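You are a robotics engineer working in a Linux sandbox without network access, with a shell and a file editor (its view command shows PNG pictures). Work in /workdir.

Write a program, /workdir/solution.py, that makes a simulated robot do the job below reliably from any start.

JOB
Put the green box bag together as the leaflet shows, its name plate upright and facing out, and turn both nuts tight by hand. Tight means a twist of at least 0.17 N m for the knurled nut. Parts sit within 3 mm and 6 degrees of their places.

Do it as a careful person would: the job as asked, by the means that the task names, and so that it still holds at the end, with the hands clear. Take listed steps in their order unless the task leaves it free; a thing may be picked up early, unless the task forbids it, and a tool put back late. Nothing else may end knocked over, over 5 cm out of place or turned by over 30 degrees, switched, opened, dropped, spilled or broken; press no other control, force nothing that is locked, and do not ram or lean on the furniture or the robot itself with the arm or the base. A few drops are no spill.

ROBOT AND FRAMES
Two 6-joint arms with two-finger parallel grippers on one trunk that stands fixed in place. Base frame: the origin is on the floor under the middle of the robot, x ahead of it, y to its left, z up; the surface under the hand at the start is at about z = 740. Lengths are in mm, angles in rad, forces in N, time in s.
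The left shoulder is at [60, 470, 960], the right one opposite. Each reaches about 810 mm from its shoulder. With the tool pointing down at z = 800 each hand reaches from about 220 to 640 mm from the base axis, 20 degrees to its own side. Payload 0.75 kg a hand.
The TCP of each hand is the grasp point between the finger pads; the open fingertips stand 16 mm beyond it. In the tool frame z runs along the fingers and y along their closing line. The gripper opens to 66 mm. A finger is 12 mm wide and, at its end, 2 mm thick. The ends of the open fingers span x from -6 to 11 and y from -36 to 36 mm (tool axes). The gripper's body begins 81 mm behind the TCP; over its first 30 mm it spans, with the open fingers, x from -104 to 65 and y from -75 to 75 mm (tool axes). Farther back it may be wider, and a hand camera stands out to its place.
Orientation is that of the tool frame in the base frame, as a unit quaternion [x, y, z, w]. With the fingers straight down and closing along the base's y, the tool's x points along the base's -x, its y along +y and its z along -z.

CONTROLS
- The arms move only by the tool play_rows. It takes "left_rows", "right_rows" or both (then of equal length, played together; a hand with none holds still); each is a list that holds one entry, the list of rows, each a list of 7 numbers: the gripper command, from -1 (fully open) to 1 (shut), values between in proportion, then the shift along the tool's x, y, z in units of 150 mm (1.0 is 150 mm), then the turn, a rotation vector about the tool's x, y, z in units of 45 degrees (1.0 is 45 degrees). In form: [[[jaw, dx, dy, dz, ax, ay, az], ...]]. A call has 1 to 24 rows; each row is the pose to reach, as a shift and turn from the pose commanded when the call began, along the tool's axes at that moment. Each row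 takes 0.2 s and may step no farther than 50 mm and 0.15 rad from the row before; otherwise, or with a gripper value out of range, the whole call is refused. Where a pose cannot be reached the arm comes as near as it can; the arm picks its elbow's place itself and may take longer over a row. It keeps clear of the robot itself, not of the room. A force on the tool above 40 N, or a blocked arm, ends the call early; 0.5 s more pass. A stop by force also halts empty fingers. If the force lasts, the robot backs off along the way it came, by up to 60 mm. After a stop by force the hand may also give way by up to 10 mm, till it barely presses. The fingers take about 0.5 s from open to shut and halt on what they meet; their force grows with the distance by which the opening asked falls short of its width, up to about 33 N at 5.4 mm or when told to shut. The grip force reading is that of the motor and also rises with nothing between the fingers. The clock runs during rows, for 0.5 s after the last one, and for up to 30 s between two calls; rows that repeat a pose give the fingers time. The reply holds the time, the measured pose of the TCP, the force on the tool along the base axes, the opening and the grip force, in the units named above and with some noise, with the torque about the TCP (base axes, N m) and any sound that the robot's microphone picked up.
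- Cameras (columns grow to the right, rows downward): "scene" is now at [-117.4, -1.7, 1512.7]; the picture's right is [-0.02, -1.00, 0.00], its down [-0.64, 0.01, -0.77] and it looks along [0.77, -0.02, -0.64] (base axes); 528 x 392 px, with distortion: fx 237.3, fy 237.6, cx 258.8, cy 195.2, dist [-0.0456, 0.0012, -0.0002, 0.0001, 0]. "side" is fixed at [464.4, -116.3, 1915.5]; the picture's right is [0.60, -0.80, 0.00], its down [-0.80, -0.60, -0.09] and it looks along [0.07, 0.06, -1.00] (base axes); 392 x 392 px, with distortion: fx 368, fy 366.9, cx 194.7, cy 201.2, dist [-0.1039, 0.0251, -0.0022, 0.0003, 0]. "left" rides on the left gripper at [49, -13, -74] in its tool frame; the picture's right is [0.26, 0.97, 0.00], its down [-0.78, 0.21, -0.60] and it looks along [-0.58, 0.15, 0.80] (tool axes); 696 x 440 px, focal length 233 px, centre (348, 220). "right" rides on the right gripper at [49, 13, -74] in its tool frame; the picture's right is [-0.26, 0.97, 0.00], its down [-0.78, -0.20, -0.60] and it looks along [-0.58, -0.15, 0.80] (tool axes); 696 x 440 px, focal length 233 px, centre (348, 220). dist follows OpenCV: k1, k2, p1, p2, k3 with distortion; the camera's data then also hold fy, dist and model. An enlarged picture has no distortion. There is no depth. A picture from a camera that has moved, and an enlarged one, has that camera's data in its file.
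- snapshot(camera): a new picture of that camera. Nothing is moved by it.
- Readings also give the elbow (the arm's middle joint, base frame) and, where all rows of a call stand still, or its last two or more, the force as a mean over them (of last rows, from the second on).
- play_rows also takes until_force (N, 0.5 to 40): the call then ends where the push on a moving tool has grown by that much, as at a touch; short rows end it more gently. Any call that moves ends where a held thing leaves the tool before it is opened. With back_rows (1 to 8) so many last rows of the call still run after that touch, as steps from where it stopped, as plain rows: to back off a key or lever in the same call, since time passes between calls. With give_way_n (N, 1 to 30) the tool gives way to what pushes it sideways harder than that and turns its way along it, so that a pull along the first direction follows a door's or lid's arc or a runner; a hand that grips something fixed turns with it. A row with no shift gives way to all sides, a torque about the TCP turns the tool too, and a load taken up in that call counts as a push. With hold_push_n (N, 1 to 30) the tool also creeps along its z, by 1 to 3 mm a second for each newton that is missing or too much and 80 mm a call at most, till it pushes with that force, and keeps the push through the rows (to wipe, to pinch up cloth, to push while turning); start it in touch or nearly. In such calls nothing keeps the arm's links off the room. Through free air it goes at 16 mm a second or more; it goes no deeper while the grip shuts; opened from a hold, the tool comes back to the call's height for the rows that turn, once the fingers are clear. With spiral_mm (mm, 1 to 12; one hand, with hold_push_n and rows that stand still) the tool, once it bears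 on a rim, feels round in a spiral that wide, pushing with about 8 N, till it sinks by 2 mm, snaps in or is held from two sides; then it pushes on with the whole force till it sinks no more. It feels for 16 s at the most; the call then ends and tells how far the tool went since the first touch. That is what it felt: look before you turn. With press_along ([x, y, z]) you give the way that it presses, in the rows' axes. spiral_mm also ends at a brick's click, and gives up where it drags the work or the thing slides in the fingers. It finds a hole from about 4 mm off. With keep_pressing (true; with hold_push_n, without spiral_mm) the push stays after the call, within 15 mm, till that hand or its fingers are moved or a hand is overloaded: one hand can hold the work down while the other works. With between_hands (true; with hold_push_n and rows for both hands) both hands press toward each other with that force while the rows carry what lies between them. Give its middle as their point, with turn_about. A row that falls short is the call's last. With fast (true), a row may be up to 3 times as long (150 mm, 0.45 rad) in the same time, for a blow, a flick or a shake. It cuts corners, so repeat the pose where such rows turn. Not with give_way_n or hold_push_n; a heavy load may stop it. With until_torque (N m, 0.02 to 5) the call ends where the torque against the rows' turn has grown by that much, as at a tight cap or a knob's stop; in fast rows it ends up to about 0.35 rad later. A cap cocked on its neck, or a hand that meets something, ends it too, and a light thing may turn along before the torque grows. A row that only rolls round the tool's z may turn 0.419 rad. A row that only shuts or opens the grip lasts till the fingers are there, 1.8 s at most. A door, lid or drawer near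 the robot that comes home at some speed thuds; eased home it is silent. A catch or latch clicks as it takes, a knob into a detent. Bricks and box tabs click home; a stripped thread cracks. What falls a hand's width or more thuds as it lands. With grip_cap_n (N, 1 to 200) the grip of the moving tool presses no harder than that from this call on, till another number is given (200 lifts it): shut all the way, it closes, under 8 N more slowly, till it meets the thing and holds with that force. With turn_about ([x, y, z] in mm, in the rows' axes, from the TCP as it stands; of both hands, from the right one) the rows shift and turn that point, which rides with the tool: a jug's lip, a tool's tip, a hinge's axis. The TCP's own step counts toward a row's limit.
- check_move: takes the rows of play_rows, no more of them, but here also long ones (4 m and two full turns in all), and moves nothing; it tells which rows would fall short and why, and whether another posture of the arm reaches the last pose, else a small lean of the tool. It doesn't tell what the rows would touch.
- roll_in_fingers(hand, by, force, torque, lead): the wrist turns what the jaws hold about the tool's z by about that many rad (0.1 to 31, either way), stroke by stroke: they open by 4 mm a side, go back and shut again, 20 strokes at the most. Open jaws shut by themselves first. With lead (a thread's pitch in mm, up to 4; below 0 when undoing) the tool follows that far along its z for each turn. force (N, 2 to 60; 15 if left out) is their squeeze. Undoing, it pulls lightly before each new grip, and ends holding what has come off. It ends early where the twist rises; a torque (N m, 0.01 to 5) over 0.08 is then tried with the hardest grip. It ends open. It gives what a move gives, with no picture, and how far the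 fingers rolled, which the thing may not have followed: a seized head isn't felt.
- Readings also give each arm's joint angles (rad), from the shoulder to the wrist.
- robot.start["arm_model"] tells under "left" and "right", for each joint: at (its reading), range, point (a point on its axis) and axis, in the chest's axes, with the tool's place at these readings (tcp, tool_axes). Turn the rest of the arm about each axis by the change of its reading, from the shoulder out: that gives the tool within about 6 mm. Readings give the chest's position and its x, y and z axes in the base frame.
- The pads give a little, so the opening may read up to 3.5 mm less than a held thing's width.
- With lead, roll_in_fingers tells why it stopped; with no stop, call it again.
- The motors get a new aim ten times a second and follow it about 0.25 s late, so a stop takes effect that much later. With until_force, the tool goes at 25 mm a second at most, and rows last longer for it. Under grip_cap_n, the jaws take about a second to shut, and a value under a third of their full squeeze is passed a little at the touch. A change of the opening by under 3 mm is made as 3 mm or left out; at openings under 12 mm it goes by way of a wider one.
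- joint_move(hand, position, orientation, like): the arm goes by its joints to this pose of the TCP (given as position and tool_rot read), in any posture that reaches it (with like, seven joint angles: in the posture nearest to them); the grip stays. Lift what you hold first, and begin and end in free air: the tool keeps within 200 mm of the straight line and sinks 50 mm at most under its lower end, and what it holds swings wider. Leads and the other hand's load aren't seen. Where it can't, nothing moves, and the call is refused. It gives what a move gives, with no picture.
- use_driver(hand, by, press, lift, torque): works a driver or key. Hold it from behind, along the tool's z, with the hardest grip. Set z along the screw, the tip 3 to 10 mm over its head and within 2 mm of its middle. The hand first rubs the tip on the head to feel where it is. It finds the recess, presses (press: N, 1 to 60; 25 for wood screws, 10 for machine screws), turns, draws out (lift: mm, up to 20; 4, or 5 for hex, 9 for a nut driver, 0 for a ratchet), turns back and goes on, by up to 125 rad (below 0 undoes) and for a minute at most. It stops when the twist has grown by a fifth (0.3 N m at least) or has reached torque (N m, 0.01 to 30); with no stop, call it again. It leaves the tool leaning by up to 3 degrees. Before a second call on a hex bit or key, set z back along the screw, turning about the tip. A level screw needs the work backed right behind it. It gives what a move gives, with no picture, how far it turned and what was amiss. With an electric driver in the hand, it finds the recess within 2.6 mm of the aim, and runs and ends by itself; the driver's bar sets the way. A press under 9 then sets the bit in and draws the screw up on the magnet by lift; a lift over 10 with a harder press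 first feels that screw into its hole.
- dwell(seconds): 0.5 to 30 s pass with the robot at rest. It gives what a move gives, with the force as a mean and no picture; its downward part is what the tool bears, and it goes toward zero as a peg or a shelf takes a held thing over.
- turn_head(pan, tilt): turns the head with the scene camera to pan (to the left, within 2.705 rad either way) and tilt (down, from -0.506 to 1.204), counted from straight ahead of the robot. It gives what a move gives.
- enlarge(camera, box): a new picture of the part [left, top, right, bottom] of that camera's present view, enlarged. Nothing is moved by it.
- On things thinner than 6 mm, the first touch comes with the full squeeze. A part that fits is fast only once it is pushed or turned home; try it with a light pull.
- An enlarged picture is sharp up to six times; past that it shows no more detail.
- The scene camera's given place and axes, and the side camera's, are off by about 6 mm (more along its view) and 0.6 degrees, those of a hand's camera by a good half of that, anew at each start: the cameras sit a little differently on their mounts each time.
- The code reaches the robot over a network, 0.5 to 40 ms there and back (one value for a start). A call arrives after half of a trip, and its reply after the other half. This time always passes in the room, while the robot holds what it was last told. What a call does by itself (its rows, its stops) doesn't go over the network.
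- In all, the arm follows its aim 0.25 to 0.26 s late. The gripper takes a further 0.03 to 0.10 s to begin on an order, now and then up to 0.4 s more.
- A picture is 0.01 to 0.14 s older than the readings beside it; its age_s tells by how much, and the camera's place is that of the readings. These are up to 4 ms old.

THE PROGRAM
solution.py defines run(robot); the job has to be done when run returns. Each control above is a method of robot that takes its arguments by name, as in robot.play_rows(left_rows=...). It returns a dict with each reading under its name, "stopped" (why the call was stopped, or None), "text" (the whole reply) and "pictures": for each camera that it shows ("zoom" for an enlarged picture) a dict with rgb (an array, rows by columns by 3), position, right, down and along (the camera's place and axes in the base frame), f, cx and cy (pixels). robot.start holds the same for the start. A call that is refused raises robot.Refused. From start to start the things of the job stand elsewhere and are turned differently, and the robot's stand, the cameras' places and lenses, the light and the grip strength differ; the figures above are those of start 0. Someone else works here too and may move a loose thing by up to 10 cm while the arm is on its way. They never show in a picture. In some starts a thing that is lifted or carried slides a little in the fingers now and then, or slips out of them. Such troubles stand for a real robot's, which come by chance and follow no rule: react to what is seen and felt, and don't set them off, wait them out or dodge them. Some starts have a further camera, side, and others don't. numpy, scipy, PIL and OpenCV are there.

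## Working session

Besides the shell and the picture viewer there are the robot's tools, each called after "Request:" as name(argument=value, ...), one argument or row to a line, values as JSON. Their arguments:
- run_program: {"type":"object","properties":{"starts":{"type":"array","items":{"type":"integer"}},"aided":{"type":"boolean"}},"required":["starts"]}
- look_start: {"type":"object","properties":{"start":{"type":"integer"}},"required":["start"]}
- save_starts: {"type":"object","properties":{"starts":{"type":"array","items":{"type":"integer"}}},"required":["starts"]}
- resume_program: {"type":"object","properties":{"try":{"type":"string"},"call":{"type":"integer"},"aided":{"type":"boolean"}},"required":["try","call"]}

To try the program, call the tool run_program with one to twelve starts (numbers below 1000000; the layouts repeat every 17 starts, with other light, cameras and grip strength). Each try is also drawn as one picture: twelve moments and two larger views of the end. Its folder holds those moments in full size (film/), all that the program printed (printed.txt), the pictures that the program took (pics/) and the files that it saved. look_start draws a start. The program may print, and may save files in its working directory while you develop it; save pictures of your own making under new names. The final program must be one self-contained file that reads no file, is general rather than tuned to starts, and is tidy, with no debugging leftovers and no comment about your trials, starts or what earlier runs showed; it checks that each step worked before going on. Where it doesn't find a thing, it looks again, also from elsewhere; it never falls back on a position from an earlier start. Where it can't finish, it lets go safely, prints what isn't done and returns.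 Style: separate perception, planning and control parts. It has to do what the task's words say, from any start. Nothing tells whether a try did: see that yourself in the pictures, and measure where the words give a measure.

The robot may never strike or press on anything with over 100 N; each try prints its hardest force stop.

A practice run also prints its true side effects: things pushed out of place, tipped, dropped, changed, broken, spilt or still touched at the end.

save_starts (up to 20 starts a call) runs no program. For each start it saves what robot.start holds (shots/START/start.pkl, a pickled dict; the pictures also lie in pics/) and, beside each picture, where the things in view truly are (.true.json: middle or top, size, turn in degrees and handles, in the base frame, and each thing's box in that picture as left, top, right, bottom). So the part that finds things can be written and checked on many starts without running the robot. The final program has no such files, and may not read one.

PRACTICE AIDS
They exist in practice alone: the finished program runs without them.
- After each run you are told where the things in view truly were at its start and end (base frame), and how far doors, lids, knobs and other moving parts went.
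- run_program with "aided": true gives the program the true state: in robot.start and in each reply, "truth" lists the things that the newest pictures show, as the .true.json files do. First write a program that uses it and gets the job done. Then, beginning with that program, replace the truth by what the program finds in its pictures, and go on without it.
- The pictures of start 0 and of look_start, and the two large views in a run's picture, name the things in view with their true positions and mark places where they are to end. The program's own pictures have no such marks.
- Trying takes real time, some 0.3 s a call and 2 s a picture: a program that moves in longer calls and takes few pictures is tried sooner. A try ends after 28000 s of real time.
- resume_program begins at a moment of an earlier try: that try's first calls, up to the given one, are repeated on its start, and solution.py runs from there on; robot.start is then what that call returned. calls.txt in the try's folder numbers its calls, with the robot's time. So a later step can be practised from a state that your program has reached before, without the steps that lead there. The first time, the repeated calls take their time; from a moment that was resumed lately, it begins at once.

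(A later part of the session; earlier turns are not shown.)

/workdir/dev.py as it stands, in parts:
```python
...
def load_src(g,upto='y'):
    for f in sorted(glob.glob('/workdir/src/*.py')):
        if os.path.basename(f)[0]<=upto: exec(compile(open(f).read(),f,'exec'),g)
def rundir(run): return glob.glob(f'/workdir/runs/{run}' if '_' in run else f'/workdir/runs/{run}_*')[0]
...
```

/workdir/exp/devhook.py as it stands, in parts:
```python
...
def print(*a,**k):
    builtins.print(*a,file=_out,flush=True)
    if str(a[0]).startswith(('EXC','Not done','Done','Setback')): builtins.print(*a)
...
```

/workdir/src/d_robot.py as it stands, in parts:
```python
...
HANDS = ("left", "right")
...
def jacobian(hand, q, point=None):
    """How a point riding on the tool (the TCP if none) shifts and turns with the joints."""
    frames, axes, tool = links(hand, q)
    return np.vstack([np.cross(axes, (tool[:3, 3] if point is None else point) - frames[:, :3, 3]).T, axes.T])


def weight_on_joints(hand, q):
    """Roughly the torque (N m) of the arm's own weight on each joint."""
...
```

```bash
cd /workdir && cat src/f_world.py src/g_search.py; cat exp/devhook.py; cat res.py log.sh v.py
```

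```text
# =============================================================================
# Perception: where everything is, and how surely
# =============================================================================

ENOUGH_EDGES = 0.55


def spread(across, up, tilt, yaw):
    """Six standard deviations of a pose, from mm and degrees."""
    return np.array([across, across, up, tilt * DEG, tilt * DEG, yaw * DEG])


def lever(offset):
    """Carries a step over to a point that lies this far from the one it was told for."""
    result = np.eye(6)
    result[:3, 3:] = -skew(offset)
    return result


def in_axes(place):
    return np.kron(np.eye(2), place[:3, :3])


class World:
    """A Kalman filter over a tree of frames. Hands ride on arms whose errors are learnt as it goes, cameras on
    hands, and things stand on the table (None), ride on a hand, or sit on a stand or in the bag."""

    ARM_ERRORS = np.r_[[0.025] * 6, 5, 5, 5, 0.001, 0.0015, 0.004, 0.004]  # joint zeros, base shift, sag
    TOOL_WOBBLE = spread(0.35, 0.35, 0.12, 0.1)
    PICTURE_ERROR = spread(0.1, 0.15, 0.12, 0.08)

    def __init__(self, scene_camera):
        frames = (*HANDS, "left camera", "right camera", "scene camera", *THINGS)
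        arm = len(self.ARM_ERRORS)
        self.arm_slot = {hand: slice(k * arm, (k + 1) * arm) for k, hand in enumerate(HANDS)}
        self.slot = {name: slice(2 * arm + 6 * k, 2 * arm + 6 * k + 6) for k, name in enumerate(frames)}
        self.covariance = np.diag(np.r_[self.ARM_ERRORS, self.ARM_ERRORS, np.zeros(6 * len(frames))] ** 2)
        self.errors = {hand: np.zeros(arm) for hand in HANDS}
        self.parent, self.local, self.joints, self.gap = {}, {}, {}, {}
        self.shapes = {name: kind_of(name).shape for name in THINGS} | {hand: OPEN_FINGERS for hand in HANDS}
        self.put("scene camera", scene_camera, spread(6, 6, 0.6, 0.6))
        for hand in HANDS:
            self.put(hand, np.eye(4), self.TOOL_WOBBLE)
            self.put(hand + " camera", camera_mount(hand), spread(2.8, 2.8, 0.3, 0.3), hand)
        for stand, stock in STOCK.items():
            for part, offset in stock.items():
                self.put(part, offset, spread(1.0, 0.2, 0.7, 0.7), stand)

    # --- the tree -------------------------------------------------------------------------------------------

    def put(self, name, local, doubt, parent=None):
        """Starts afresh with a frame."""
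        slot = self.slot[name]
        self.parent[name], self.local[name] = parent, local
        self.covariance[slot, :] = self.covariance[:, slot] = 0
        self.covariance[slot, slot] = np.diag(doubt ** 2)

    def forget(self, name):
        self.local.pop(name, None)

    def swap(self, a, b):
        """Two like things on the table change names."""
        order = np.arange(len(self.covariance))
        order[self.slot[a]], order[self.slot[b]] = order[self.slot[b]].copy(), order[self.slot[a]].copy()
        self.covariance = self.covariance[np.ix_(order, order)]
        self.local[a], self.local[b] = self.local[b], self.local[a]

    def knows(self, name):
        return name is None or (name in self.local and self.knows(self.parent[name]))

    def things(self):
        return [name for name in THINGS if self.knows(name)]

    def load_of(self, name):
        """The parts that a thing carries, and where; also while its own place isn't known."""
        return {part: self.local[part] for part in SEATS if part in self.local and self.parent[part] == name}

    def in_bag(self, name):
        return name in self.load_of("bag")

    def riding_on(self, frame):
        """The things that move with a frame."""
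        own = [name for name in THINGS if name in self.local and self.parent[name] == frame]
        return own + [name for child in own for name in self.riding_on(child)]

    def _true_joints(self, hand, q):
        errors = self.errors[hand]
        return q + errors[:6] + np.r_[0, errors[9:], 0] * weight_on_joints(hand, q)

    def _base(self, name):
        """The pose of what a frame rides on."""
        if name in HANDS:
            return pose(self.errors[name][6:9]) @ forward(name, self._true_joints(name, self.joints[name]))
        return np.eye(4) if self.parent[name] is None else self.place(self.parent[name])

    def place(self, name):
        return self._base(name) @ self.local[name]

    def relative(self, frame, name):
        return inverse(self.place(frame)) @ self.place(name)

    def joints_for(self, hand, tool):
        """What the joints read when the tool is truly at this pose."""
        true = backward(hand, pose(-self.errors[hand][6:9]) @ tool @ inverse(self.local[hand]))
        return 2 * true - self._true_joints(hand, true)

    def tool_at(self, hand, q):
        return pose(self.errors[hand][6:9]) @ forward(hand, self._true_joints(hand, q)) @ self.local[hand]

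    def _slope(self, name, point):
        """How a point riding on a frame shifts and turns with the filter's state."""
        rows = np.zeros((6, len(self.covariance)))
        while name is not None:
            rows[:, self.slot[name]] = lever(point - self.place(name)[:3, 3]) @ in_axes(self._base(name))
            if name in HANDS:
                q = self.joints[name]
                joints = jacobian(name, self._true_joints(name, q), point)
                rows[:, self.arm_slot[name]] = np.c_[joints, np.eye(6, 3), (joints * weight_on_joints(name, q))[:, 1:5]]
            name = self.parent[name]
        return rows

    def _relative_slope(self, frame, name):
        origin = self.place(name)[:3, 3]
        return self._slope(name, origin) - self._slope(frame, origin)

    def doubt(self, frame, name):
        """The covariance of a thing's pose as against a frame, in base axes."""
        rows = self._relative_slope(frame, name)
        return rows @ self.covariance @ rows.T

    def attach(self, name, parent):
        """From now on the thing moves with another frame."""
        place, rows = self.place(name), self._relative_slope(parent, name)
        self.parent[name] = parent
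        base = self._base(name)
        self.local[name] = inverse(base) @ place
        change = np.eye(len(self.covariance))
        change[self.slot[name]] = in_axes(base).T @ rows
        self.covariance = change @ self.covariance @ change.T

    def shake(self, name, doubt, about=None):
        """A thing may have moved by about this much, in the axes and round the origin of a pose (else its own)."""
        place = self.place(name)
        about = place if about is None else about
        rows = in_axes(self._base(name)).T @ lever(place[:3, 3] - about[:3, 3]) @ in_axes(about)
        self.covariance[self.slot[name], self.slot[name]] += rows * doubt ** 2 @ rows.T

    def _move(self, state):
        self.errors = {hand: self.errors[hand] + state[self.arm_slot[hand]] for hand in HANDS}
        self.local = {name: nudged(local, state[self.slot[name]]) for name, local in self.local.items()}

    def know(self, name, frame, place, doubt):
        """Takes in that a thing is at a place, within a doubt in that place's axes, as against a frame."""
        axes = in_axes(place).T
        rows = axes @ self._relative_slope(frame, name)
        gain = self.covariance @ rows.T @ np.linalg.inv(rows @ self.covariance @ rows.T + np.diag(doubt ** 2))
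        self._move(gain @ axes @ step_between(self.place(name), place))
        self.covariance -= gain @ rows @ self.covariance

    def read(self, hand, q, gap):
        """New readings. What the arm's model leaves unexplained changes as the arm moves."""
        keep = np.exp(-norm(q - self.joints.get(hand, q)) / 0.6)
        slot = self.slot[hand]
        self.joints[hand], self.gap[hand] = q, gap
        self.local[hand] = nudged(np.eye(4), keep * step_between(np.eye(4), self.local[hand]))
        self.covariance[slot, :] *= keep
        self.covariance[:, slot] *= keep
        self.covariance[slot, slot] += np.diag((1 - keep ** 2) * self.TOOL_WOBBLE ** 2)

    def snapshot(self):
        return dict(self.errors), dict(self.local), dict(self.parent), self.covariance.copy()

    def restore(self, saved):
        self.errors, self.local, self.parent = (dict(part) for part in saved[:3])
        self.covariance = saved[3].copy()

    # --- measuring ------------------------------------------------------------------------------------------

    def bodies(self, names):
        return [(self.shapes[name], self.place(name)) for name in names]

    def in_the_way(self, camera, name):
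        """All that may hide a thing from a camera, or lie behind it."""
        bodies = self.bodies([thing for thing in self.things() if thing != name]) + [(BASE_PLATE, np.eye(4))]
        if self.knows("bag"):
            bodies.append((SHADE, self.place("bag")))
        for hand in HANDS:
            tool = self.place(hand)
            if name != hand:
                bodies += finger_bodies(tool, self.gap[hand])
            if camera != hand + " camera":
                bodies += arm_bodies(hand, self.joints[hand], tool)
        return bodies

    def edges(self, picture, name, extra=np.zeros(6)):
        bodies = [(self.shapes[name], nudged(self.place(name), extra))] + self.in_the_way(picture.camera, name)
        return Edges(picture, self.place(picture.camera), bodies)

    def measure(self, picture, name):
        """Fits a thing (or a hand's open fingers) to a picture, and keeps the result if enough of its edges are
        there. Returns that share, or None if too little of the thing is in view."""
        saved, rows = self.snapshot(), self._relative_slope(picture.camera, name)
        prior = rows @ self.covariance @ rows.T + np.diag(self.PICTURE_ERROR ** 2)
        information, step = np.linalg.inv(prior), np.zeros(6)
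        gain = self.covariance @ rows.T @ information
        edges = self.edges(picture, name)
        if len(edges) < 25:
            return None
        doubt = np.median(edges.doubt(prior))
        for width in [None] * (int(doubt > 0.8) + int(doubt > 8)) + [2.5, 1.5, 1.0]:
            if width is None:
                step = step + edges.search(prior, -information @ step)
            else:
                change, told, share = edges.refine(prior, -information @ step, width)
                step = step + change
            self.restore(saved)
            self._move(gain @ step)
            edges = self.edges(picture, name, step - rows @ gain @ step)
            if len(edges) < 15:
                share = 0.0
                break
        if share < ENOUGH_EDGES:
            self.restore(saved)
            return share
        rows = self._relative_slope(picture.camera, name)
        prior = rows @ self.covariance @ rows.T + np.diag(self.PICTURE_ERROR ** 2)
        gain = self.covariance @ rows.T @ np.linalg.inv(prior)
        self.covariance -= gain @ (prior - np.linalg.inv(np.linalg.inv(prior) + told)) @ gain.T
        self.covariance = (self.covariance + self.covariance.T) / 2
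        return share


# =============================================================================
# Perception: finding things on the table by colour and outline
# =============================================================================

WORK_AREA = np.array([[195.0, -560.0], [750.0, 560.0]])
MAYBE = 0.3
# Hue (degrees, as against the table's colour), its range, and the least strength of colour.
HUES = {"green": (152, 25, 0.2), "red": (-3, 20, 0.45), "brass": (72, 10, 0.3), "tan": (56, 9, 0.17),
        "steel": (210, 35, 0.08), "amber": (47, 13, 0.42)}


def template(bodies, count=110):
    """Points just inside and a little outside the outer edges of some (shape, pose) bodies, with their materials."""
    columns = []
    for shape, place in bodies:
        inside, outside = (shape.at + way * unit(shape.n1 + shape.n2) for way in (-2.0, 5.0))
        hull = ConvexHull(shape.points).equations
        exposed = (outside @ hull[:, :3].T + hull[:, 3]).max(1) > 2
        telling = shape.trusted & (shape.outer < 0) & (shape.inner != MATERIAL["steel"])
        columns.append((apply(place, inside), apply(place, outside), shape.inner, shape.length * telling * (0.1 + exposed)))
    inside, outside, materials, lengths = map(np.concatenate, zip(*columns))
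    sums = np.cumsum(lengths / np.sqrt(np.bincount(materials, lengths)[materials] + 1e-9))
    pick = np.searchsorted(sums, (np.arange(count) + 0.5) / count * sums[-1])
    return inside[pick], outside[pick], materials[pick]


class Sorted:
    """A picture sorted into materials. What is dark or taken up by a known body may hide anything."""

    def __init__(self, picture, eye, known):
        self.picture, self.eye = picture, eye
        tones = tone(picture.smooth) - self._table_tone()
        hue, strength = np.arctan2(tones[..., 1], tones[..., 0]), norm(tones[..., :2])
        unknown = self._taken_up(known) | ((tones[..., 2] < -0.75) & (strength < 0.17))
        self.maps = {}
        for name, (middle, reach, least) in HUES.items():
            likeness = np.exp(-0.5 * (wrapped(hue - middle * DEG) / (reach * DEG)) ** 4)
            likeness *= np.clip(2 * strength / least - 1.3, 0, 1)
            self.maps[MATERIAL[name]] = np.where(unknown, MAYBE, likeness).astype(np.float32)

    def _table_tone(self):
        pixels = self.picture.pixels(self.eye, box(*np.linspace(*WORK_AREA, 60).T, (TABLE,)))[None]
        tones = tone(self.picture.colours(pixels))[self.picture.holds(pixels)]
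        return np.median(tones[tones[:, 2] >= np.percentile(tones[:, 2], 40)], 0)

    def _taken_up(self, bodies):
        mask = np.zeros(self.picture.size[::-1], np.uint8)
        for shape, place in bodies:
            for corners in shape.corners:
                corners = apply(place, corners)
                if apply(inverse(self.eye), corners)[:, 2].min() > 20:
                    cv2.fillConvexPoly(mask, cv2.convexHull(self.picture.pixels(self.eye, corners).astype(np.int32)), 1)
        return cv2.dilate(mask, np.ones((5, 5), np.uint8)) > 0

    def likeness(self, material, points):
        """How likely the material is at a table (two axes) of points; below zero where they are out of view."""
        pixels = self.picture.pixels(self.eye, points).astype(np.float32)
        values = cv2.remap(self.maps[material], pixels, None, cv2.INTER_LINEAR, borderMode=cv2.BORDER_REPLICATE)
        return np.where(self.picture.holds(pixels, 0), values, np.float32(-1))


class Overview:
    """Some pictures of the table, in which to try a thing at every place and turn."""

    CELL, BORDER = 3.0, 50

    def __init__(self, pictures, world, known):
        self.views = [Sorted(picture, world.place(picture.camera), world.bodies(known)) for picture in pictures]
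        low, high = WORK_AREA[0] - self.BORDER * self.CELL, WORK_AREA[1] + self.BORDER * self.CELL
        self.grid = np.stack(np.meshgrid(*map(np.arange, low, high, [self.CELL] * 2), indexing="ij"), -1)
        self.levels = {}

    def _likeness(self, material, points):
        values = np.max([view.likeness(material, points) for view in self.views], 0)
        return np.where(values < 0, np.float32(MAYBE), values)

    def _level(self, material, z):
        if (material, z) not in self.levels:
            points = np.dstack([self.grid, np.full(self.grid.shape[:2], TABLE + z)])
            self.levels[material, z] = self._likeness(material, points)
        return self.levels[material, z]

    def score(self, body):
        """How much of a body shows at its place; well under MAYBE means that it isn't there."""
        points, _, materials = template([body])
        return sum(self._likeness(m, points[None, materials == m]).sum() for m in set(materials)) / len(points)

    def matches(self, bodies, turns, most=3):
        """The best (score, pose) for a group of bodies that stands on the table, at one of the turns."""
        inside, outside, materials = template(bodies)
        rows, columns = np.array(self.grid.shape[:2]) - 2 * self.BORDER
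        scores = np.zeros((len(turns), rows, columns), np.float32)
        for points, weight in ((outside, -0.5), (inside, 1.0)):
            levels = [self._level(m, 3 * round(z / 3)) for m, z in zip(materials, points[:, 2])]
            for score, yaw in zip(scores, turns):
                cells = np.round((points @ rot_z(yaw).T)[:, :2] / self.CELL).astype(int) + self.BORDER
                score += weight / len(points) * sum(level[i:i + rows, j:j + columns] for level, (i, j) in zip(levels, cells))
        found = []
        for _ in range(most):
            k, i, j = np.unravel_index(scores.argmax(), scores.shape)
            at = self.grid[i + self.BORDER, j + self.BORDER]
            found.append((scores[k, i, j], pose((*at, TABLE), rot_z(turns[k]))))
            scores[:, max(i - 6, 0):i + 7, max(j - 6, 0):j + 7] = 0
        return [(score, place) for score, place in found if score > 0.25]


def guesses(overview, name, load):
    """Poses that the colours suggest for a thing that carries a load of parts, best first."""
    kind, found = kind_of(name), []
    loads = [(kind_of(part).shape, offset) for part, offset in load.items()
             if name != "bag" or part in ("rim", "handle")]
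    on_stands = [shift(z=offsets[name][2, 3]) for offsets in STOCK.values() if name in offsets]
    for rest in kind.rests + on_stands:
        period = 360 / len(kind.alike) if rest[2, 2] > 0.9 else 360
        turns = [0.0] if kind.is_round else np.arange(0, period, 4) * DEG
        found += [(score - 0.12 * (rest[2, 2] < 0.9), place @ rest)
                  for score, place in overview.matches([(kind.shape, rest)] + loads, turns)]
    return sorted(found, key=lambda guess: -guess[0])[:5]


import pickle,time,sys,os,traceback
np.set_printoptions(precision=2,suppress=True,linewidth=160)
import builtins
_out=open('log.txt','w')
def print(*a,**k):
    builtins.print(*a,file=_out,flush=True)
    if str(a[0]).startswith(('EXC','Not done','Done','Setback')): builtins.print(*a)
LOG=[];MEAS=[];T0=time.time()
class Tap:
    def __init__(s,r): s._r=r;s.start=r.start;s.Refused=r.Refused;LOG.append(('start',{},r.start))
    def __getattr__(s,name):
        def f(**k):
            r=getattr(s._r,name)(**k);Tap.N+=1;LOG.append((name,k,r))
            if r.get('stopped'): print('  STOP',Tap.N,name,r['stopped'])
            t=r.get('text','')
            for l in t.split('\n'):
                if 'sound' in l.lower() or 'hear' in l.lower() or 'thud' in l or 'click' in l: print('  SOUND',Tap.N,l[:200])
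            return r
        return f
Tap.N=0
_measure=World.measure
def measure_(self,picture,name):
    before=self.snapshot();j=dict(self.joints);g=dict(self.gap);a=self.relative(picture.camera,name)
    share=_measure(self,picture,name);b=self.relative(picture.camera,name)
    d=step_between(np.eye(4),inverse(a)@b)*[1,1,1,57.3,57.3,57.3]
    if share is not None:
        MEAS.append(dict(call=Tap.N,name=name,share=share,before=before[:3]+(np.diag(before[3]).astype(np.float32),),after=self.snapshot()[:3],joints=j,gap=g,lw=float(self.shapes['lining'].high[1]*2)))
        print(f'   m{len(MEAS)-1} c{Tap.N} {picture.camera[:-7]} f{picture.f:.0f} {name} {share:.2f}',' '.join(f'{x:.1f}' for x in d))
    return share
World.measure=measure_
def _trace(cls,name,show=lambda s,a,r:''):
    fn=getattr(cls,name)
    def w(s,*a,**k):
        n=Tap.N;t=time.process_time()
        r=fn(s,*a,**k);print(f'{" " if cls is not Job else "== "}{name} c{n}-{Tap.N} {time.process_time()-t:.0f}s',show(s,a,r));return r
    setattr(cls,name,w)
_trace(Arm,'settle',lambda s,a,r:f"{r} miss {np.array(s.miss(*a[:3]))} sag {(s.sag*1000).round()}")
_trace(Hand,'take',lambda s,a,r:f"{a[0]} {s.name} lean {a[1].lean/DEG:.0f} gap {s.arm.gap} off {step_between(inverse(a[1].tool),s.world.relative(s.name,a[0]))*[1,1,1,57.3,57.3,57.3]}")
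for _n in ('set_down','press_on'): _trace(Hand,_n,lambda s,a,r:f"{s.name} F {s.link.last[s.name+'_ft_force']}")
_trace(Insertion,'_engage',lambda s,a,r:f"{r} height {s.height():.1f}")
_trace(Insertion,'_sinks_to',lambda s,a,r:f"{r} {np.array(s.arm.miss(a[0],s.hand.underside(),-UP))} Fz {s.hand.link.last[s.hand.name+'_ft_force'][2]}")
_trace(ThreadStart,'_takes',lambda s,a,r:f"{r} height {s.height():.1f}")
_trace(Tightening,'_take_anew',lambda s,a,r:f"nut {s.world.local[s.nut][2,3]-125:.1f} in hand {s.world.relative(s.hand.name,s.nut)[:3,3]} gap {s.arm.gap} bag {s.world.place('bag')[:2,3]} {yaw_of(s.world.place('bag'))/DEG:.1f} helper {s.hand.link.last[s.helper.name+'_ft_force']}")
_trace(Tightening,'_turn_tight',lambda s,a,r:f"{r} "+' '.join(f"{x[2][s.hand.name+'_moment'][2]:.2f}/{(x[2][s.hand.name+'_joint angles'][6]-p['commands'][-1][5])*1000*SIDE[s.hand.name]:.0f}" for p in PLAY[::-1][:[q['by'] for q in PLAY[::-1]].index('shut')][::-1] for x in [LOG[p['call']]]))
_trace(Job,'_height_in_bag',lambda s,a,r:f"{a[1]} {r if r is None else round(r,1)}")
_score=Overview.score;SC=[]
def score_(s,b): r=_score(s,b);SC.append(r);return r
Overview.score=score_
_gone=Eyes._gone
def gone_(s,p,n): r=_gone(s,p,n);SC[-1]=f"{n[:2]}{SC[-1]*100:.0f}";return r
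Eyes._gone=gone_
def _sc(s,a,r):
    t=' '.join(SC);SC.clear();return t+f" unknown {[n for n in THINGS if not s.world.knows(n)]}"
_trace(Eyes,'review_table',_sc)
for _n in ('survey','bring_bag','fit'): _trace(Job,_n,lambda s,a,r:f"{a} t={time.time()-T0:.0f} clock {s.link.last.get('clock')} "+(str(step_between(SEATS[a[0]],s.world.relative('bag',a[0]))*[1,1,1,57.3,57.3,57.3]) if a else ''))
PLAY=[];_play=Arm._play
def play_(s,commands,**k):
    q0=s.world.joints[s.hand];c0=s.command
    try: _play(s,commands,**k)
    finally: PLAY.append(dict(call=Tap.N,hand=s.hand,q0=q0,c0=c0,commands=np.array(commands),q=s.world.joints[s.hand],side=s.side.copy(),sag=s.sag.copy(),by=sys._getframe(1).f_code.co_name,load=s.world.riding_on(s.hand)))
Arm._play=play_
STATES=[];RESUME=None
_fit=Job.fit
def fit_(job,name):
    w=job.world
    if not any(x.part for x in job.hands.values()): STATES.append(dict(call=Tap.N,tag=name,snap=w.snapshot(),joints=dict(w.joints),gap=dict(w.gap),
        arms={h:(x.arm.command,x.arm.opening,x.arm.sag,x.arm.side) for h,x in job.hands.items()},
        whole={c:{k:v for k,v in p.__dict__.items() if k!='smooth'} for c,p in job.eyes.whole.items()}))
    return _fit(job,name)
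Job.fit=fit_
def resumed(robot):
    S=RESUME;Tap.N=S['call'];LOG.extend([('none',{},{})]*S['call'])
    job=Job.__new__(Job);w=job.world=World(np.eye(4));w.restore(S['snap']);w.joints=dict(S['joints']);w.gap=dict(S['gap'])
    job.link=Link(robot,w);e=job.eyes=Eyes.__new__(Eyes);e.link,e.world,e.whole=job.link,w,{}
    for c,d in S['whole'].items(): e.whole[c]=Picture.__new__(Picture);e.whole[c].__dict__.update(d)
    job.hands={h:Hand(job.link,w,e,h) for h in HANDS}
    for h,x in job.hands.items(): x.arm.command,x.arm.opening,x.arm.sag,x.arm.side=S['arms'][h]
    names=list(SEATS);job.tried=[]
    for n in names[names.index(S['tag']):names.index(S['until'])+1]: job.persist(job.fit,n)
_run=run
def run(robot):
    try: (resumed if RESUME else _run)(Tap(robot))
    except Exception as e: print("EXC",repr(e),[f"{f.name}:{f.lineno}" for f in traceback.extract_tb(e.__traceback__) if f.name!="w"])
    finally:
        for _,_,r in LOG:
            for p in (r.get('pictures') or {}).values(): p.pop('rgb',None)
        pickle.dump(dict(log=LOG,meas=MEAS,play=PLAY,states=STATES),open('dev.pkl','wb'))
# res.py RUN tag [until]: builds a solution that resumes there
import sys,pickle,base64,zlib,subprocess
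from dev import rundir
d=pickle.load(open(rundir(sys.argv[1])+'/dev.pkl','rb'))
S=[s for s in d['states'] if s['tag']==sys.argv[2]][0];S['until']=sys.argv[3] if len(sys.argv)>3 else 'nut 2'
open('exp/resume.py','w').write('import zlib,base64\nRESUME=pickle.loads(zlib.decompress(base64.b64decode(%r)))\n'%base64.b64encode(zlib.compress(pickle.dumps(S))))
subprocess.run('./mk.sh m '+' '.join(sys.argv[4:])+' exp/devhook.py exp/resume.py',shell=True);print(rundir(sys.argv[1]),'call',S['call'])
#!/bin/bash
# log.sh RUN [from-pattern] : compact log without measurements
f=$(ls -d runs/$1*|head -1)/log.txt
grep -v "^   m" $f | grep -v "^ *[~^]*$" | cut -c1-${2:-170} | sed -E 's/ +/ /g'
# v.py RUN cols scale m12 c34 ...   (m: measurement overlay after; b: before; c: plain picture at call)
from dev import *
load_src(globals(),'i');R=Run(sys.argv[1],globals());sc=float(sys.argv[3]);ims=[]
for a in sys.argv[4:]:
    n=int(a[1:])
    if a[0]=='c': ims.append(overlay(R.world(0),R.picture(n),[],sc,text=a))
    elif a[0]=='a':
        c=R.meas[n]['call'];ms=[k for k,M in enumerate(R.meas) if M['call']==c];ims.append(R.show(ms[-1],sc,True,[R.meas[k]['name'] for k in ms]))
    else: ims.append(R.show(n,sc,a[0]=='m'))
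sheet(ims,cols=int(sys.argv[2]))
```

```bash
cd /workdir && cat dev.py | head -60; cat exp/strip.py; ./log.sh 022 220 | head -70; ls runs
```

```text
import glob,json,pickle,sys,time,os
import numpy as np, cv2
from PIL import Image
np.set_printoptions(precision=2,suppress=True,linewidth=170)
def load_src(g,upto='y'):
    for f in sorted(glob.glob('/workdir/src/*.py')):
        if os.path.basename(f)[0]<=upto: exec(compile(open(f).read(),f,'exec'),g)
def rundir(run): return glob.glob(f'/workdir/runs/{run}' if '_' in run else f'/workdir/runs/{run}_*')[0]
def picdata(run,n):
    f=n if isinstance(n,str) else glob.glob(rundir(run)+f'/pics/{n:03d}_*.png')[0]
    d=json.load(open(f[:-4]+'.json'));d['rgb']=np.array(Image.open(f).convert('RGB'));return d
def dots(im,px,col,scale,r=1.0):
    for p in px: cv2.circle(im,tuple(int(round(v*16)) for v in np.clip((p+.5)*scale-.5,-999,9999)),int(16*r),col,-1,cv2.LINE_AA,4)
def overlay(world,picture,names,scale=1.5,rot=True,text=''):
    im=cv2.resize(np.clip(picture.smooth,0,255).astype(np.uint8),None,fx=scale,fy=scale,interpolation=cv2.INTER_CUBIC)
    for n in names:
        if n not in world.local: continue
        e=world.edges(picture,n)
        if not len(e): continue
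        s,x=e.profiles(4);good=(s*np.exp(-.5*(x/1.4)**2)).max(1)>0.15
        dots(im,e.pixels[good],(0,255,255),scale);dots(im,e.pixels[~good],(255,0,255),scale)
    if rot and picture.camera!='scene camera': im=np.ascontiguousarray(im[::-1,::-1])
    cv2.putText(im,text,(4,14),0,.5,(255,255,0),1)
    return im
def sheet(ims,out='/workdir/pics/m.png',cols=2):
    w=max(i.shape[1] for i in ims);h=max(i.shape[0] for i in ims)
    M=np.zeros((h*((len(ims)+cols-1)//cols),w*cols,3),np.uint8)
    for k,i in enumerate(ims): M[k//cols*h:k//cols*h+i.shape[0],k%cols*w:k%cols*w+i.shape[1]]=i
    Image.fromarray(M).save(out)
def layout(s):
    T={}
    for f in glob.glob(f'/workdir/shots/{s%17}/pics/*.true.json'):
        for t in json.load(open(f))['things']: T[(t['name'],tuple(t['centre']))]=t
    return list(T.values())
class Run:
    """logged run: pictures by call number, measurements"""
    def __init__(s,run,g):
        s.dir=rundir(run);s.g=g;d=pickle.load(open(s.dir+'/dev.pkl','rb'));s.log=d['log'];s.meas=d['meas']
        s.calls=[k for k,(n,a,r) in enumerate(s.log) if n in('snapshot','enlarge')]
        s.files=[f for f in sorted(glob.glob(s.dir+'/pics/*.png'),key=lambda f:int(os.path.basename(f).split('_')[0])) if not os.path.basename(f).startswith('000_')]
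        s.files=s.files[len(s.files)-len(s.calls):]
    def data(s,call):
        call=max(c for c in s.calls if c<=call);n,a,r=s.log[call];d=dict(list(r['pictures'].values())[0])
        d['rgb']=np.array(Image.open(s.files[s.calls.index(call)]).convert('RGB'));return a['camera'],d
    def picture(s,call): return s.g['Picture'](*s.data(call))
    def world(s,m,after=False):
        M=s.meas[m];w=s.g['World'](np.eye(4));st=M['before']
        w.restore((M['after'] if after else st[:3])+(np.diag(st[3].astype(float)) if st[3].ndim==1 else st[3].astype(float),));w.joints=dict(M['joints']);w.gap=dict(M['gap']);w.shapes['lining']=s.g['lining_shape'](round(M.get('lw',61),1));return w
    def show(s,m,scale=1.0,after=True,names=None):
        M=s.meas[m];return overlay(s.world(m,after),s.picture(M['call']),names or [M['name']],scale,text=f"m{m} c{M['call']} {M['name']} {M['share']}"[:34])

_tt=Tightening._turn_tight
def _turn_tight(self):
    r=_tt(self)
    if self.nut=='nut 2':
        for k in range(40):
            self.arm.roll(0.05)
        self.world.shake("bag", spread(3, 0, 0, 2));self.hand.eyes.look("scene",["bag"]);print('bag yaw',yaw_of(self.world.place('bag'))/DEG)
    return r
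Tightening._turn_tight=_turn_tight
 review_table c425-427 1s ba29 ho79 re62 nu93 nu92 unknown []
 settle c432-435 0s True miss [0.58 0.53] sag [-1. 16. 4. 1. 2. 1.]
 take c427-440 1s nut 1 left lean 0 gap 22.4 off [-0.28 0.08 -1.86 -0.28 0.16 0.03]
 settle c444-445 0s True miss [0.5 1.02] sag [-1. 18. 2. -2. 2. 0.]
 _takes c444-452 0s True height 6.3
 settle c457-460 0s True miss [0.91 1.08] sag [ 1. 16. 7. -1. 1. 3.]
 press_on c454-463 0s right F [-1.5, -3.0, 11.9]
 _take_anew c463-468 0s nut 7.0 in hand [ 0.86 0.69 21.48] gap 23.7 bag [265.43 7.61] -88.2 helper [-0.1, -1.1, 4.0]
 _take_anew c470-478 0s nut 5.9 in hand [ 1.94 -0.41 17.84] gap 22.7 bag [267.01 9.47] -87.9 helper [1.2, -1.1, 7.6]
 _take_anew c480-488 0s nut 4.8 in hand [ 3.55 0.73 17.44] gap 22.7 bag [267.97 14.12] -88.6 helper [0.2, -0.6, 1.4]
 _take_anew c490-498 0s nut 3.7 in hand [ 2.18 -0.13 18.45] gap 22.7 bag [269.92 18.61] -89.8 helper [0.0, -0.7, 3.3]
 _take_anew c500-508 0s nut 3.0 in hand [ 2.19 -0.58 17.65] gap 23.0 bag [270.35 22.74] -90.8 helper [0.1, -0.3, 4.6]
 _take_anew c510-518 0s nut 1.3 in hand [ 1.82 -0.37 19.12] gap 22.7 bag [269.57 25.9 ] -91.2 helper [0.4, -1.4, 2.0]
 STOP 520 play_rows stopped in row 16 (left hand): the torque grew by the amount asked; the commanded pose is now the measured one
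 _take_anew c521-530 0s nut 1.3 in hand [ 1.76 0.32 19.29] gap 22.7 bag [269.53 29.17] -91.7 helper [0.2, 0.7, 0.0]
 _turn_tight c530-559 0s False 0.02/19 0.01/17 0.09/23 0.10/28 0.04/17 0.05/23 0.04/21 0.08/23 0.12/25 0.09/21 0.10/23 0.07/20 0.03/15 0.03/17 0.03/13 0.01/17 0.04/15 0.04/17 0.07/19 0.08/15 -0.01/14 0.04/21 0.05/17 0.04
 _take_anew c559-570 0s nut 1.3 in hand [ 2.67 -0.65 17.66] gap 24.0 bag [270.31 33.82] -92.7 helper [0.3, -0.2, -0.1]
 STOP 571 play_rows stopped in row 12 (left hand): the torque grew by the amount asked; the commanded pose is now the measured one
 _take_anew c572-579 0s nut 1.0 in hand [ 0.67 -0.06 19.36] gap 23.0 bag [269.29 36.02] -92.4 helper [0.1, 0.4, -0.1]
 _turn_tight c579-596 0s True 0.05/19 0.02/11 0.08/16 0.11/16 0.11/21 0.31/46 0.26/34 0.21/32 0.27/32 0.30/43 0.22/32 0.26/29 0.24/38 0.24/38 0.19/33 0.34/50 0.33/45
== _height_in_bag c604-605 0s left None
== _height_in_bag c608-609 0s scene 1.3
== fit c425-609 7s ('nut 1',) t=932 clock 1088.2 [-0.62 -0.63 1.31 0.11 0.05 0. ]
 review_table c609-612 2s ba21 ho77 re64 nu93 unknown []
 settle c617-619 0s True miss [0.35 1.14] sag [-1. 20. 5. -0. 2. -1.]
 take c612-624 1s nut 2 left lean 0 gap 22.4 off [ 0.26 -0.07 -0.07 -0.33 0.7 0.03]
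 settle c628-629 0s True miss [0.47 0.27] sag [ 1. 20. 7. -1. 1. -0.]
 settle c631-633 0s True miss [0.53 0.38] sag [ 0. 17. 12. -2. -3. -2.]
 _takes c628-640 1s True height 5.5
Setback: the right hand has no room to press on the rim
 review_table c648-650 1s ba32 ho79 re61 unknown []
 settle c654-657 0s True miss [0.72 0.53] sag [-1. 20. 5. -2. 2. 0.]
 settle c661-663 0s True miss [1.01 0.83] sag [ 1. 16. 5. -2. 1. 0.]
 press_on c658-667 0s left F [-1.3, 2.6, 8.8]
 _take_anew c667-679 1s nut 5.1 in hand [ 1.42 0.64 18.37] gap 24.0 bag [244.09 43.87] -111.2 helper [-0.7, 1.5, 8.5]
 _take_anew c681-694 0s nut 3.7 in hand [ 2.6 -0.08 18.16] gap 23.0 bag [243.34 42.96] -110.9 helper [-0.1, 0.2, 7.2]
 _take_anew c696-704 0s nut 3.2 in hand [ 1.21 -0.26 19.05] gap 23.0 bag [242.96 41.82] -110.7 helper [0.6, 0.5, 7.2]
 _take_anew c706-719 0s nut 2.8 in hand [ 2.26 0.07 18.81] gap 23.4 bag [243.14 40.41] -110.9 helper [-0.6, -0.7, 7.5]
 STOP 720 play_rows stopped in row 20 (right hand): the torque grew by the amount asked; the commanded pose is now the measured one
 _take_anew c721-733 0s nut 3.1 in hand [-2.84 -0.29 28.41] gap 23.4 bag [243. 38.76] -110.7 helper [0.0, -0.1, 2.5]
 _take_anew c733-745 0s nut 3.5 in hand [-1.09 0.1 27.12] gap 24.0 bag [243.06 38.5 ] -110.6 helper [0.6, -0.2, 0.9]
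 _take_anew c747-760 0s nut 2.7 in hand [-1.41 -0.06 26.25] gap 23.7 bag [243.02 38.69] -110.6 helper [-0.4, -0.7, 0.6]
 _take_anew c762-775 0s nut 1.9 in hand [-1.26 0. 26.67] gap 23.7 bag [243.06 38.43] -110.6 helper [0.2, 0.7, 0.1]
 STOP 777 play_rows stopped in row 19 (right hand): the torque grew by the amount asked; the commanded pose is now the measured one
 _take_anew c778-791 0s nut 1.8 in hand [-1.66 0.18 26.92] gap 23.7 bag [244.14 37.93] -111.3 helper [0.0, 0.3, 0.6]
 STOP 848 play_rows stopped in row 1 (right hand): the held thing left the tool; the commanded pose is now the measured one
bag yaw -113.56659898650207
 _turn_tight c791-862 1s False 0.13/25 0.16/28 0.09/21 0.12/28 0.07/23 0.10/27 0.11/22 0.08/20 0.15/32 0.09/17 0.08/27 0.12/26 0.06/17 0.06/17 0.06/24 0.09/15 0.06/19 0.05/21 0.06/18 0.14/30 0.04/21 0.07/25 0.09/20 0.16/
Setback: the right hand doesn't see the nut 2
 review_table c878-880 1s ba26 ho79 re63 unknown []
Setback: the right hand doesn't see the nut 2
 review_table c888-890 1s ba26 ho79 re63 unknown []
Setback: the right hand doesn't see the nut 2
 review_table c898-900 1s ba26 ho79 re63 unknown []
Setback: the right hand doesn't see the nut 2
 review_table c909-911 1s ba26 ho78 re63 unknown []
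Setback: the right hand doesn't see the nut 2
EXC Setback('no attempts are left') ['run:2215', 'resumed:2212', 'persist:2111']
002_start0
003_start0
004_start0
005_start0
006_start13
006_start3
007_start0
007_start3
008_start3
009_start13
009_start14
009_start16
009_start2
009_start5
009_start8
010_start0
011_start3
012_start3
013_start3
014_start3
015_start3
016_start3
017_start3
018_start3
018_start5
019_start5
020_start5
021_start5
022_start5
```

```bash
cd /workdir && cat > t13.py <<'EOF'
from dev import *
load_src(globals(),'d')
A={h:[] for h in HANDS};B={h:[] for h in HANDS}
for run in ('018_start5','018_start3','019_start5','021_start5','022_start5'):
    d=pickle.load(open(rundir(run)+'/dev.pkl','rb'));L=d['log'];rows={h:[] for h in HANDS}
    for p in d['play']:
        r=L[p['call']][2];h=p['hand']
        if r.get('stopped') or h+'_moment' not in r: continue
        q=p['q'];J=jacobian(h,q);tau=(J[:3].T@r[h+'_ft_force'])/1000+J[3:].T@r[h+'_moment']
        rows[h].append(np.r_[q-p['commands'][-1],tau,weight_on_joints(h,q)])
    for h in HANDS:
        X=np.array(rows[h])
        if len(X)<20: continue
        out=[]
        for j in range(6):
            ok=np.abs(X[:,j])<0.09
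            M=np.c_[X[ok,j],np.ones(ok.sum()),X[ok,12+j]];c=np.linalg.lstsq(M,X[ok,6+j],rcond=None)[0]
            out.append(f"K{c[0]:.1f} c{c[1]:.2f} g{c[2]:.2f} r{np.std(M@c-X[ok,6+j]):.2f}/{X[ok,6+j].std():.2f}")
        print(run,h,len(X),' | '.join(out))
EOF
python3 t13.py; ./log.sh 021 260 | head -50
```

```text
018_start5 left 141 K16.1 c-0.04 g0.00 r0.22/0.22 | K38.9 c-0.41 g-0.04 r0.73/0.87 | K72.3 c-1.62 g0.37 r0.62/0.77 | K7.4 c-0.01 g-0.32 r0.10/0.11 | K12.6 c-0.12 g-2.49 r0.42/0.45 | K-0.3 c-0.00 g-0.00 r0.02/0.02
018_start3 left 147 K18.9 c-0.01 g0.00 r0.29/0.29 | K24.9 c-0.26 g-0.02 r0.87/0.92 | K42.6 c-0.46 g0.07 r0.84/0.91 | K3.3 c-0.01 g0.11 r0.12/0.12 | K39.7 c-0.02 g-1.27 r0.53/0.60 | K0.7 c-0.00 g-0.00 r0.02/0.02
018_start3 right 36 K6.6 c0.00 g0.00 r0.22/0.22 | K64.9 c-0.52 g-0.07 r0.90/1.16 | K79.6 c-0.28 g-0.07 r0.49/0.68 | K23.5 c0.03 g-0.65 r0.10/0.12 | K-1.4 c-0.08 g-1.39 r0.20/0.22 | K1.0 c-0.01 g-0.00 r0.02/0.02
019_start5 left 47 K23.6 c0.00 g0.00 r0.18/0.19 | K32.2 c-0.34 g-0.01 r0.47/0.58 | K80.5 c0.10 g-0.06 r0.59/0.79 | K3.3 c-0.01 g-0.21 r0.08/0.08 | K57.9 c-0.08 g0.03 r0.45/0.53 | K0.4 c-0.00 g0.00 r0.02/0.02
019_start5 right 90 K15.8 c-0.03 g0.00 r0.26/0.26 | K39.4 c-0.37 g-0.03 r0.73/0.84 | K17.7 c-0.52 g0.09 r0.53/0.55 | K3.2 c-0.02 g-0.19 r0.10/0.11 | K15.4 c0.04 g0.55 r0.35/0.37 | K0.3 c-0.01 g0.00 r0.02/0.02
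021_start5 left 35 K3.4 c0.04 g0.00 r0.18/0.19 | K52.1 c0.39 g-0.18 r0.89/0.94 | K30.9 c-0.36 g0.00 r0.53/0.55 | K0.2 c0.01 g1.03 r0.09/0.09 | K18.1 c-0.12 g-8.05 r0.22/0.24 | K0.2 c-0.01 g-0.00 r0.03/0.03
022_start5 left 165 K36.8 c-0.05 g0.00 r0.28/0.31 | K64.8 c0.21 g-0.21 r1.13/1.36 | K78.8 c0.77 g-0.40 r0.68/0.77 | K8.2 c-0.03 g-0.95 r0.12/0.12 | K29.5 c0.02 g-1.84 r0.31/0.32 | K4.9 c-0.01 g-0.00 r0.04/0.07
022_start5 right 200 K41.8 c-0.03 g0.00 r0.30/0.35 | K62.4 c-0.31 g-0.08 r1.17/1.37 | K32.9 c1.43 g-0.49 r0.62/0.64 | K16.6 c-0.08 g-1.16 r0.15/0.16 | K54.2 c0.18 g-2.11 r0.36/0.42 | K3.3 c0.01 g-0.00 r0.03/0.05
 settle c430-434 0s True miss [0.81 0.3 ] sag [ 1. 16. 4. -0. 1. 3.]
 take c425-439 1s nut 1 left lean 0 gap 22.4 off [ 0.03 0.09 -1.13 -0.28 0.38 0.03]
q6 [1.05 0.33 1.74 0. 1.09 2.81]
 settle c443-447 0s True miss [0.57 0.46] sag [ 0. 17. 5. -3. -0. 2.]
nut at [ 0.86 -0.21 7.78]
roll 2.80 q6 0.005 q-c [-2. 2. -7. -1. 7. 7.] Mz 0.03 F [1.0, -1.6, 7.3] z [266.2, 109.6, 889.4] gap 22.4 None
roll 2.80 q6 -2.801 q-c [-2. -0. -4. 0. 8. 1.] Mz 0.02 F [-0.4, 0.7, 13.0] z [265.3, 110.4, 888.7] gap 22.4 None
nut at [0.68 0.01 6.44]
nut seen at [0.62 0.02 6.63]
roll -2.80 q6 -0.014 q-c [ -1. 7. 1. 0. 2. -12.] Mz 0.02 F [-0.2, 0.2, 0.8] z [264.6, 111.3, 884.5] gap 34.2 None
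roll -2.80 q6 2.791 q-c [-2. 8. 3. -1. 0. -7.] Mz 0.02 F [1.2, -0.7, 1.9] z [264.9, 111.6, 883.8] gap 34.2 None
{'nut 1'} {'bag'}
nut seen at [0.11 0.04 6.88] in hand [ 1.62 -0.56 13.1 ] bag [264.45 7.76 740.12] -88.38885065197942
roll 2.80 q6 0.007 q-c [ 2. 9. 0. -3. 4. 9.] Mz 0.04 F [1.9, -2.8, 1.7] z [264.0, 111.2, 883.1] gap 22.4 None
roll 2.80 q6 -2.796 q-c [-0. 7. 3. -1. 6. 7.] Mz 0.04 F [-0.8, 2.8, 5.4] z [263.7, 112.4, 882.5] gap 22.4 None
roll -2.80 q6 -0.016 q-c [ 0. 7. 3. -0. 2. -13.] Mz -0.04 F [-0.1, -0.4, 0.9] z [263.8, 111.6, 882.4] gap 33.6 None
roll -2.80 q6 2.787 q-c [ -0. 10. 4. -0. 5. -10.] Mz -0.02 F [0.2, 1.2, 1.1] z [263.5, 112.4, 881.3] gap 33.6 None
{'nut 1'} {'bag'}
nut seen at [ 0.12 -0.01 5.97] in hand [ 1.15 -1.14 11.43] bag [264.43 9.25 740.12] -87.8918956893798
roll 2.80 q6 0.009 q-c [-2. 10. 3. -1. 4. 12.] Mz 0.01 F [-0.5, 2.3, 2.7] z [264.4, 112.4, 880.8] gap 22.4 None
roll 2.80 q6 -2.794 q-c [-6. 8. 3. -7. 6. 9.] Mz 0.03 F [-0.1, 2.8, 0.4] z [266.8, 114.1, 880.8] gap 22.4 None
roll -2.80 q6 -0.005 q-c [-2. 10. 2. -3. 3. -2.] Mz 0.0 F [0.3, 0.7, 1.4] z [264.8, 112.3, 880.1] gap 33.6 None
roll -2.80 q6 2.789 q-c [-1. 10. 3. -1. 4. -8.] Mz 0.02 F [-0.3, 1.0, 0.4] z [263.9, 112.1, 880.1] gap 33.6 None
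{'nut 1'} {'bag'}
nut seen at [0.07 0.08 4.95] in hand [-0.82 -3.65 11.25] bag [265.03 11.19 740.12] -88.9924880968331
roll 2.80 q6 0.010 q-c [-7. 8. 4. -7. 5. 13.] Mz 0.05 F [-1.2, 5.2, 6.8] z [267.0, 114.5, 880.0] gap 22.4 None
roll 2.80 q6 -2.794 q-c [-8. 7. 0. -5. 2. 9.] Mz 0.01 F [2.5, 0.7, 4.1] z [268.0, 112.9, 880.3] gap 22.4 None
roll -2.80 q6 -0.014 q-c [ -1. 7. 0. -1. 2. -11.] Mz -0.01 F [1.2, -1.1, 1.4] z [264.9, 111.2, 880.3] gap 34.6 None
roll -2.80 q6 2.794 q-c [ 1. 8. 4. -3. 0. -3.] Mz 0.0 F [0.3, -2.4, 0.9] z [263.8, 111.7, 878.9] gap 34.6 None
{'nut 1'} {'bag'}
nut seen at [ 0.1 -0.03 4.04] in hand [-2.15 -3.07 10.96] bag [264.34 12.11 740.12] -89.03322480364128
roll 2.80 q6 0.005 q-c [-6. 8. 6. -5. 4. 8.] Mz 0.02 F [-0.3, 3.7, 3.9] z [266.2, 114.5, 878.0] gap 24.3 None
roll 2.80 q6 -2.793 q-c [-2. 8. 4. -1. -1. 10.] Mz 0.03 F [0.6, -2.5, 0.5] z [264.7, 111.9, 877.8] gap 24.3 None
roll -2.80 q6 -0.005 q-c [-1. 9. 4. -1. 4. -2.] Mz 0.04 F [0.2, -0.1, 0.0] z [264.3, 112.4, 877.6] gap 34.2 None
roll -2.80 q6 2.791 q-c [-1. 8. 4. -0. 0. -6.] Mz 0.05 F [-0.3, 0.6, 0.6] z [264.2, 112.0, 877.5] gap 34.2 None
{'nut 1'} {'bag'}
nut seen at [ 0.07 -0.01 3.13] in hand [-1.69 1.21 10.46] bag [262.39 11.24 740.13] -87.89025868966762
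roll 2.80 q6 0.007 q-c [-5. 9. 3. -5. 5. 10.] Mz 0.05 F [-0.1, 1.2, 3.1] z [265.9, 113.6, 877.0] gap 23.0 None
roll 2.80 q6 -2.793 q-c [-1. 9. 2. -3. 3. 10.] Mz -0.01 F [-0.9, -0.4, 0.1] z [264.6, 112.0, 876.4] gap 23.0 None
roll -2.80 q6 -0.005 q-c [-1. 9. 3. -3. 1. -2.] Mz -0.01 F [0.3, 0.3, 0.1] z [264.5, 112.2, 875.9] gap 34.2 None
roll -2.80 q6 2.794 q-c [-1. 9. 4. -1. 2. -3.] Mz 0.01 F [-1.0, 0.8, 0.4] z [263.9, 112.4, 875.7] gap 34.2 None
{'nut 1'} {'bag'}
nut seen at [ 0.05 -0. 2.12] in hand [-0.78 -0.34 9.61] bag [263.31 10.92 740.13] -88.19670186481153
roll 2.80 q6 0.005 q-c [-5. 9. 5. -3. 3. 8.] Mz 0.05 F [0.3, 1.4, 3.4] z [265.5, 113.6, 875.0] gap 22.7 None
 STOP 502 play_rows stopped in row 13 (left hand): the torque grew by the amount asked; the commanded pose is now the measured one
roll 2.80 q6 -1.667 q-c [ -4. 8. 4. -5. 3. 1136.] Mz -0.13 F [0.3, 0.4, 0.4] z [265.9, 113.5, 874.8] gap 22.7 stopped in row 13 (left hand): the torque grew by the amount asked; the commanded pose is now the measured one
bag [263.41 10.82 740.12] -88.44832316199873
raised [265.6, 113.5, 874.8] [1.7, -2.6, -1.5]
open [265.8, 113.4, 875.0] [-0.2, 0.0, -0.8]
roll -2.80 q6 1.154 q-c [-0. 9. 3. 3. 2. 21.] Mz 0.01 F [0.4, -1.6, -1.3] z [265.3, 113.2, 875.4] gap 33.6 None
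```

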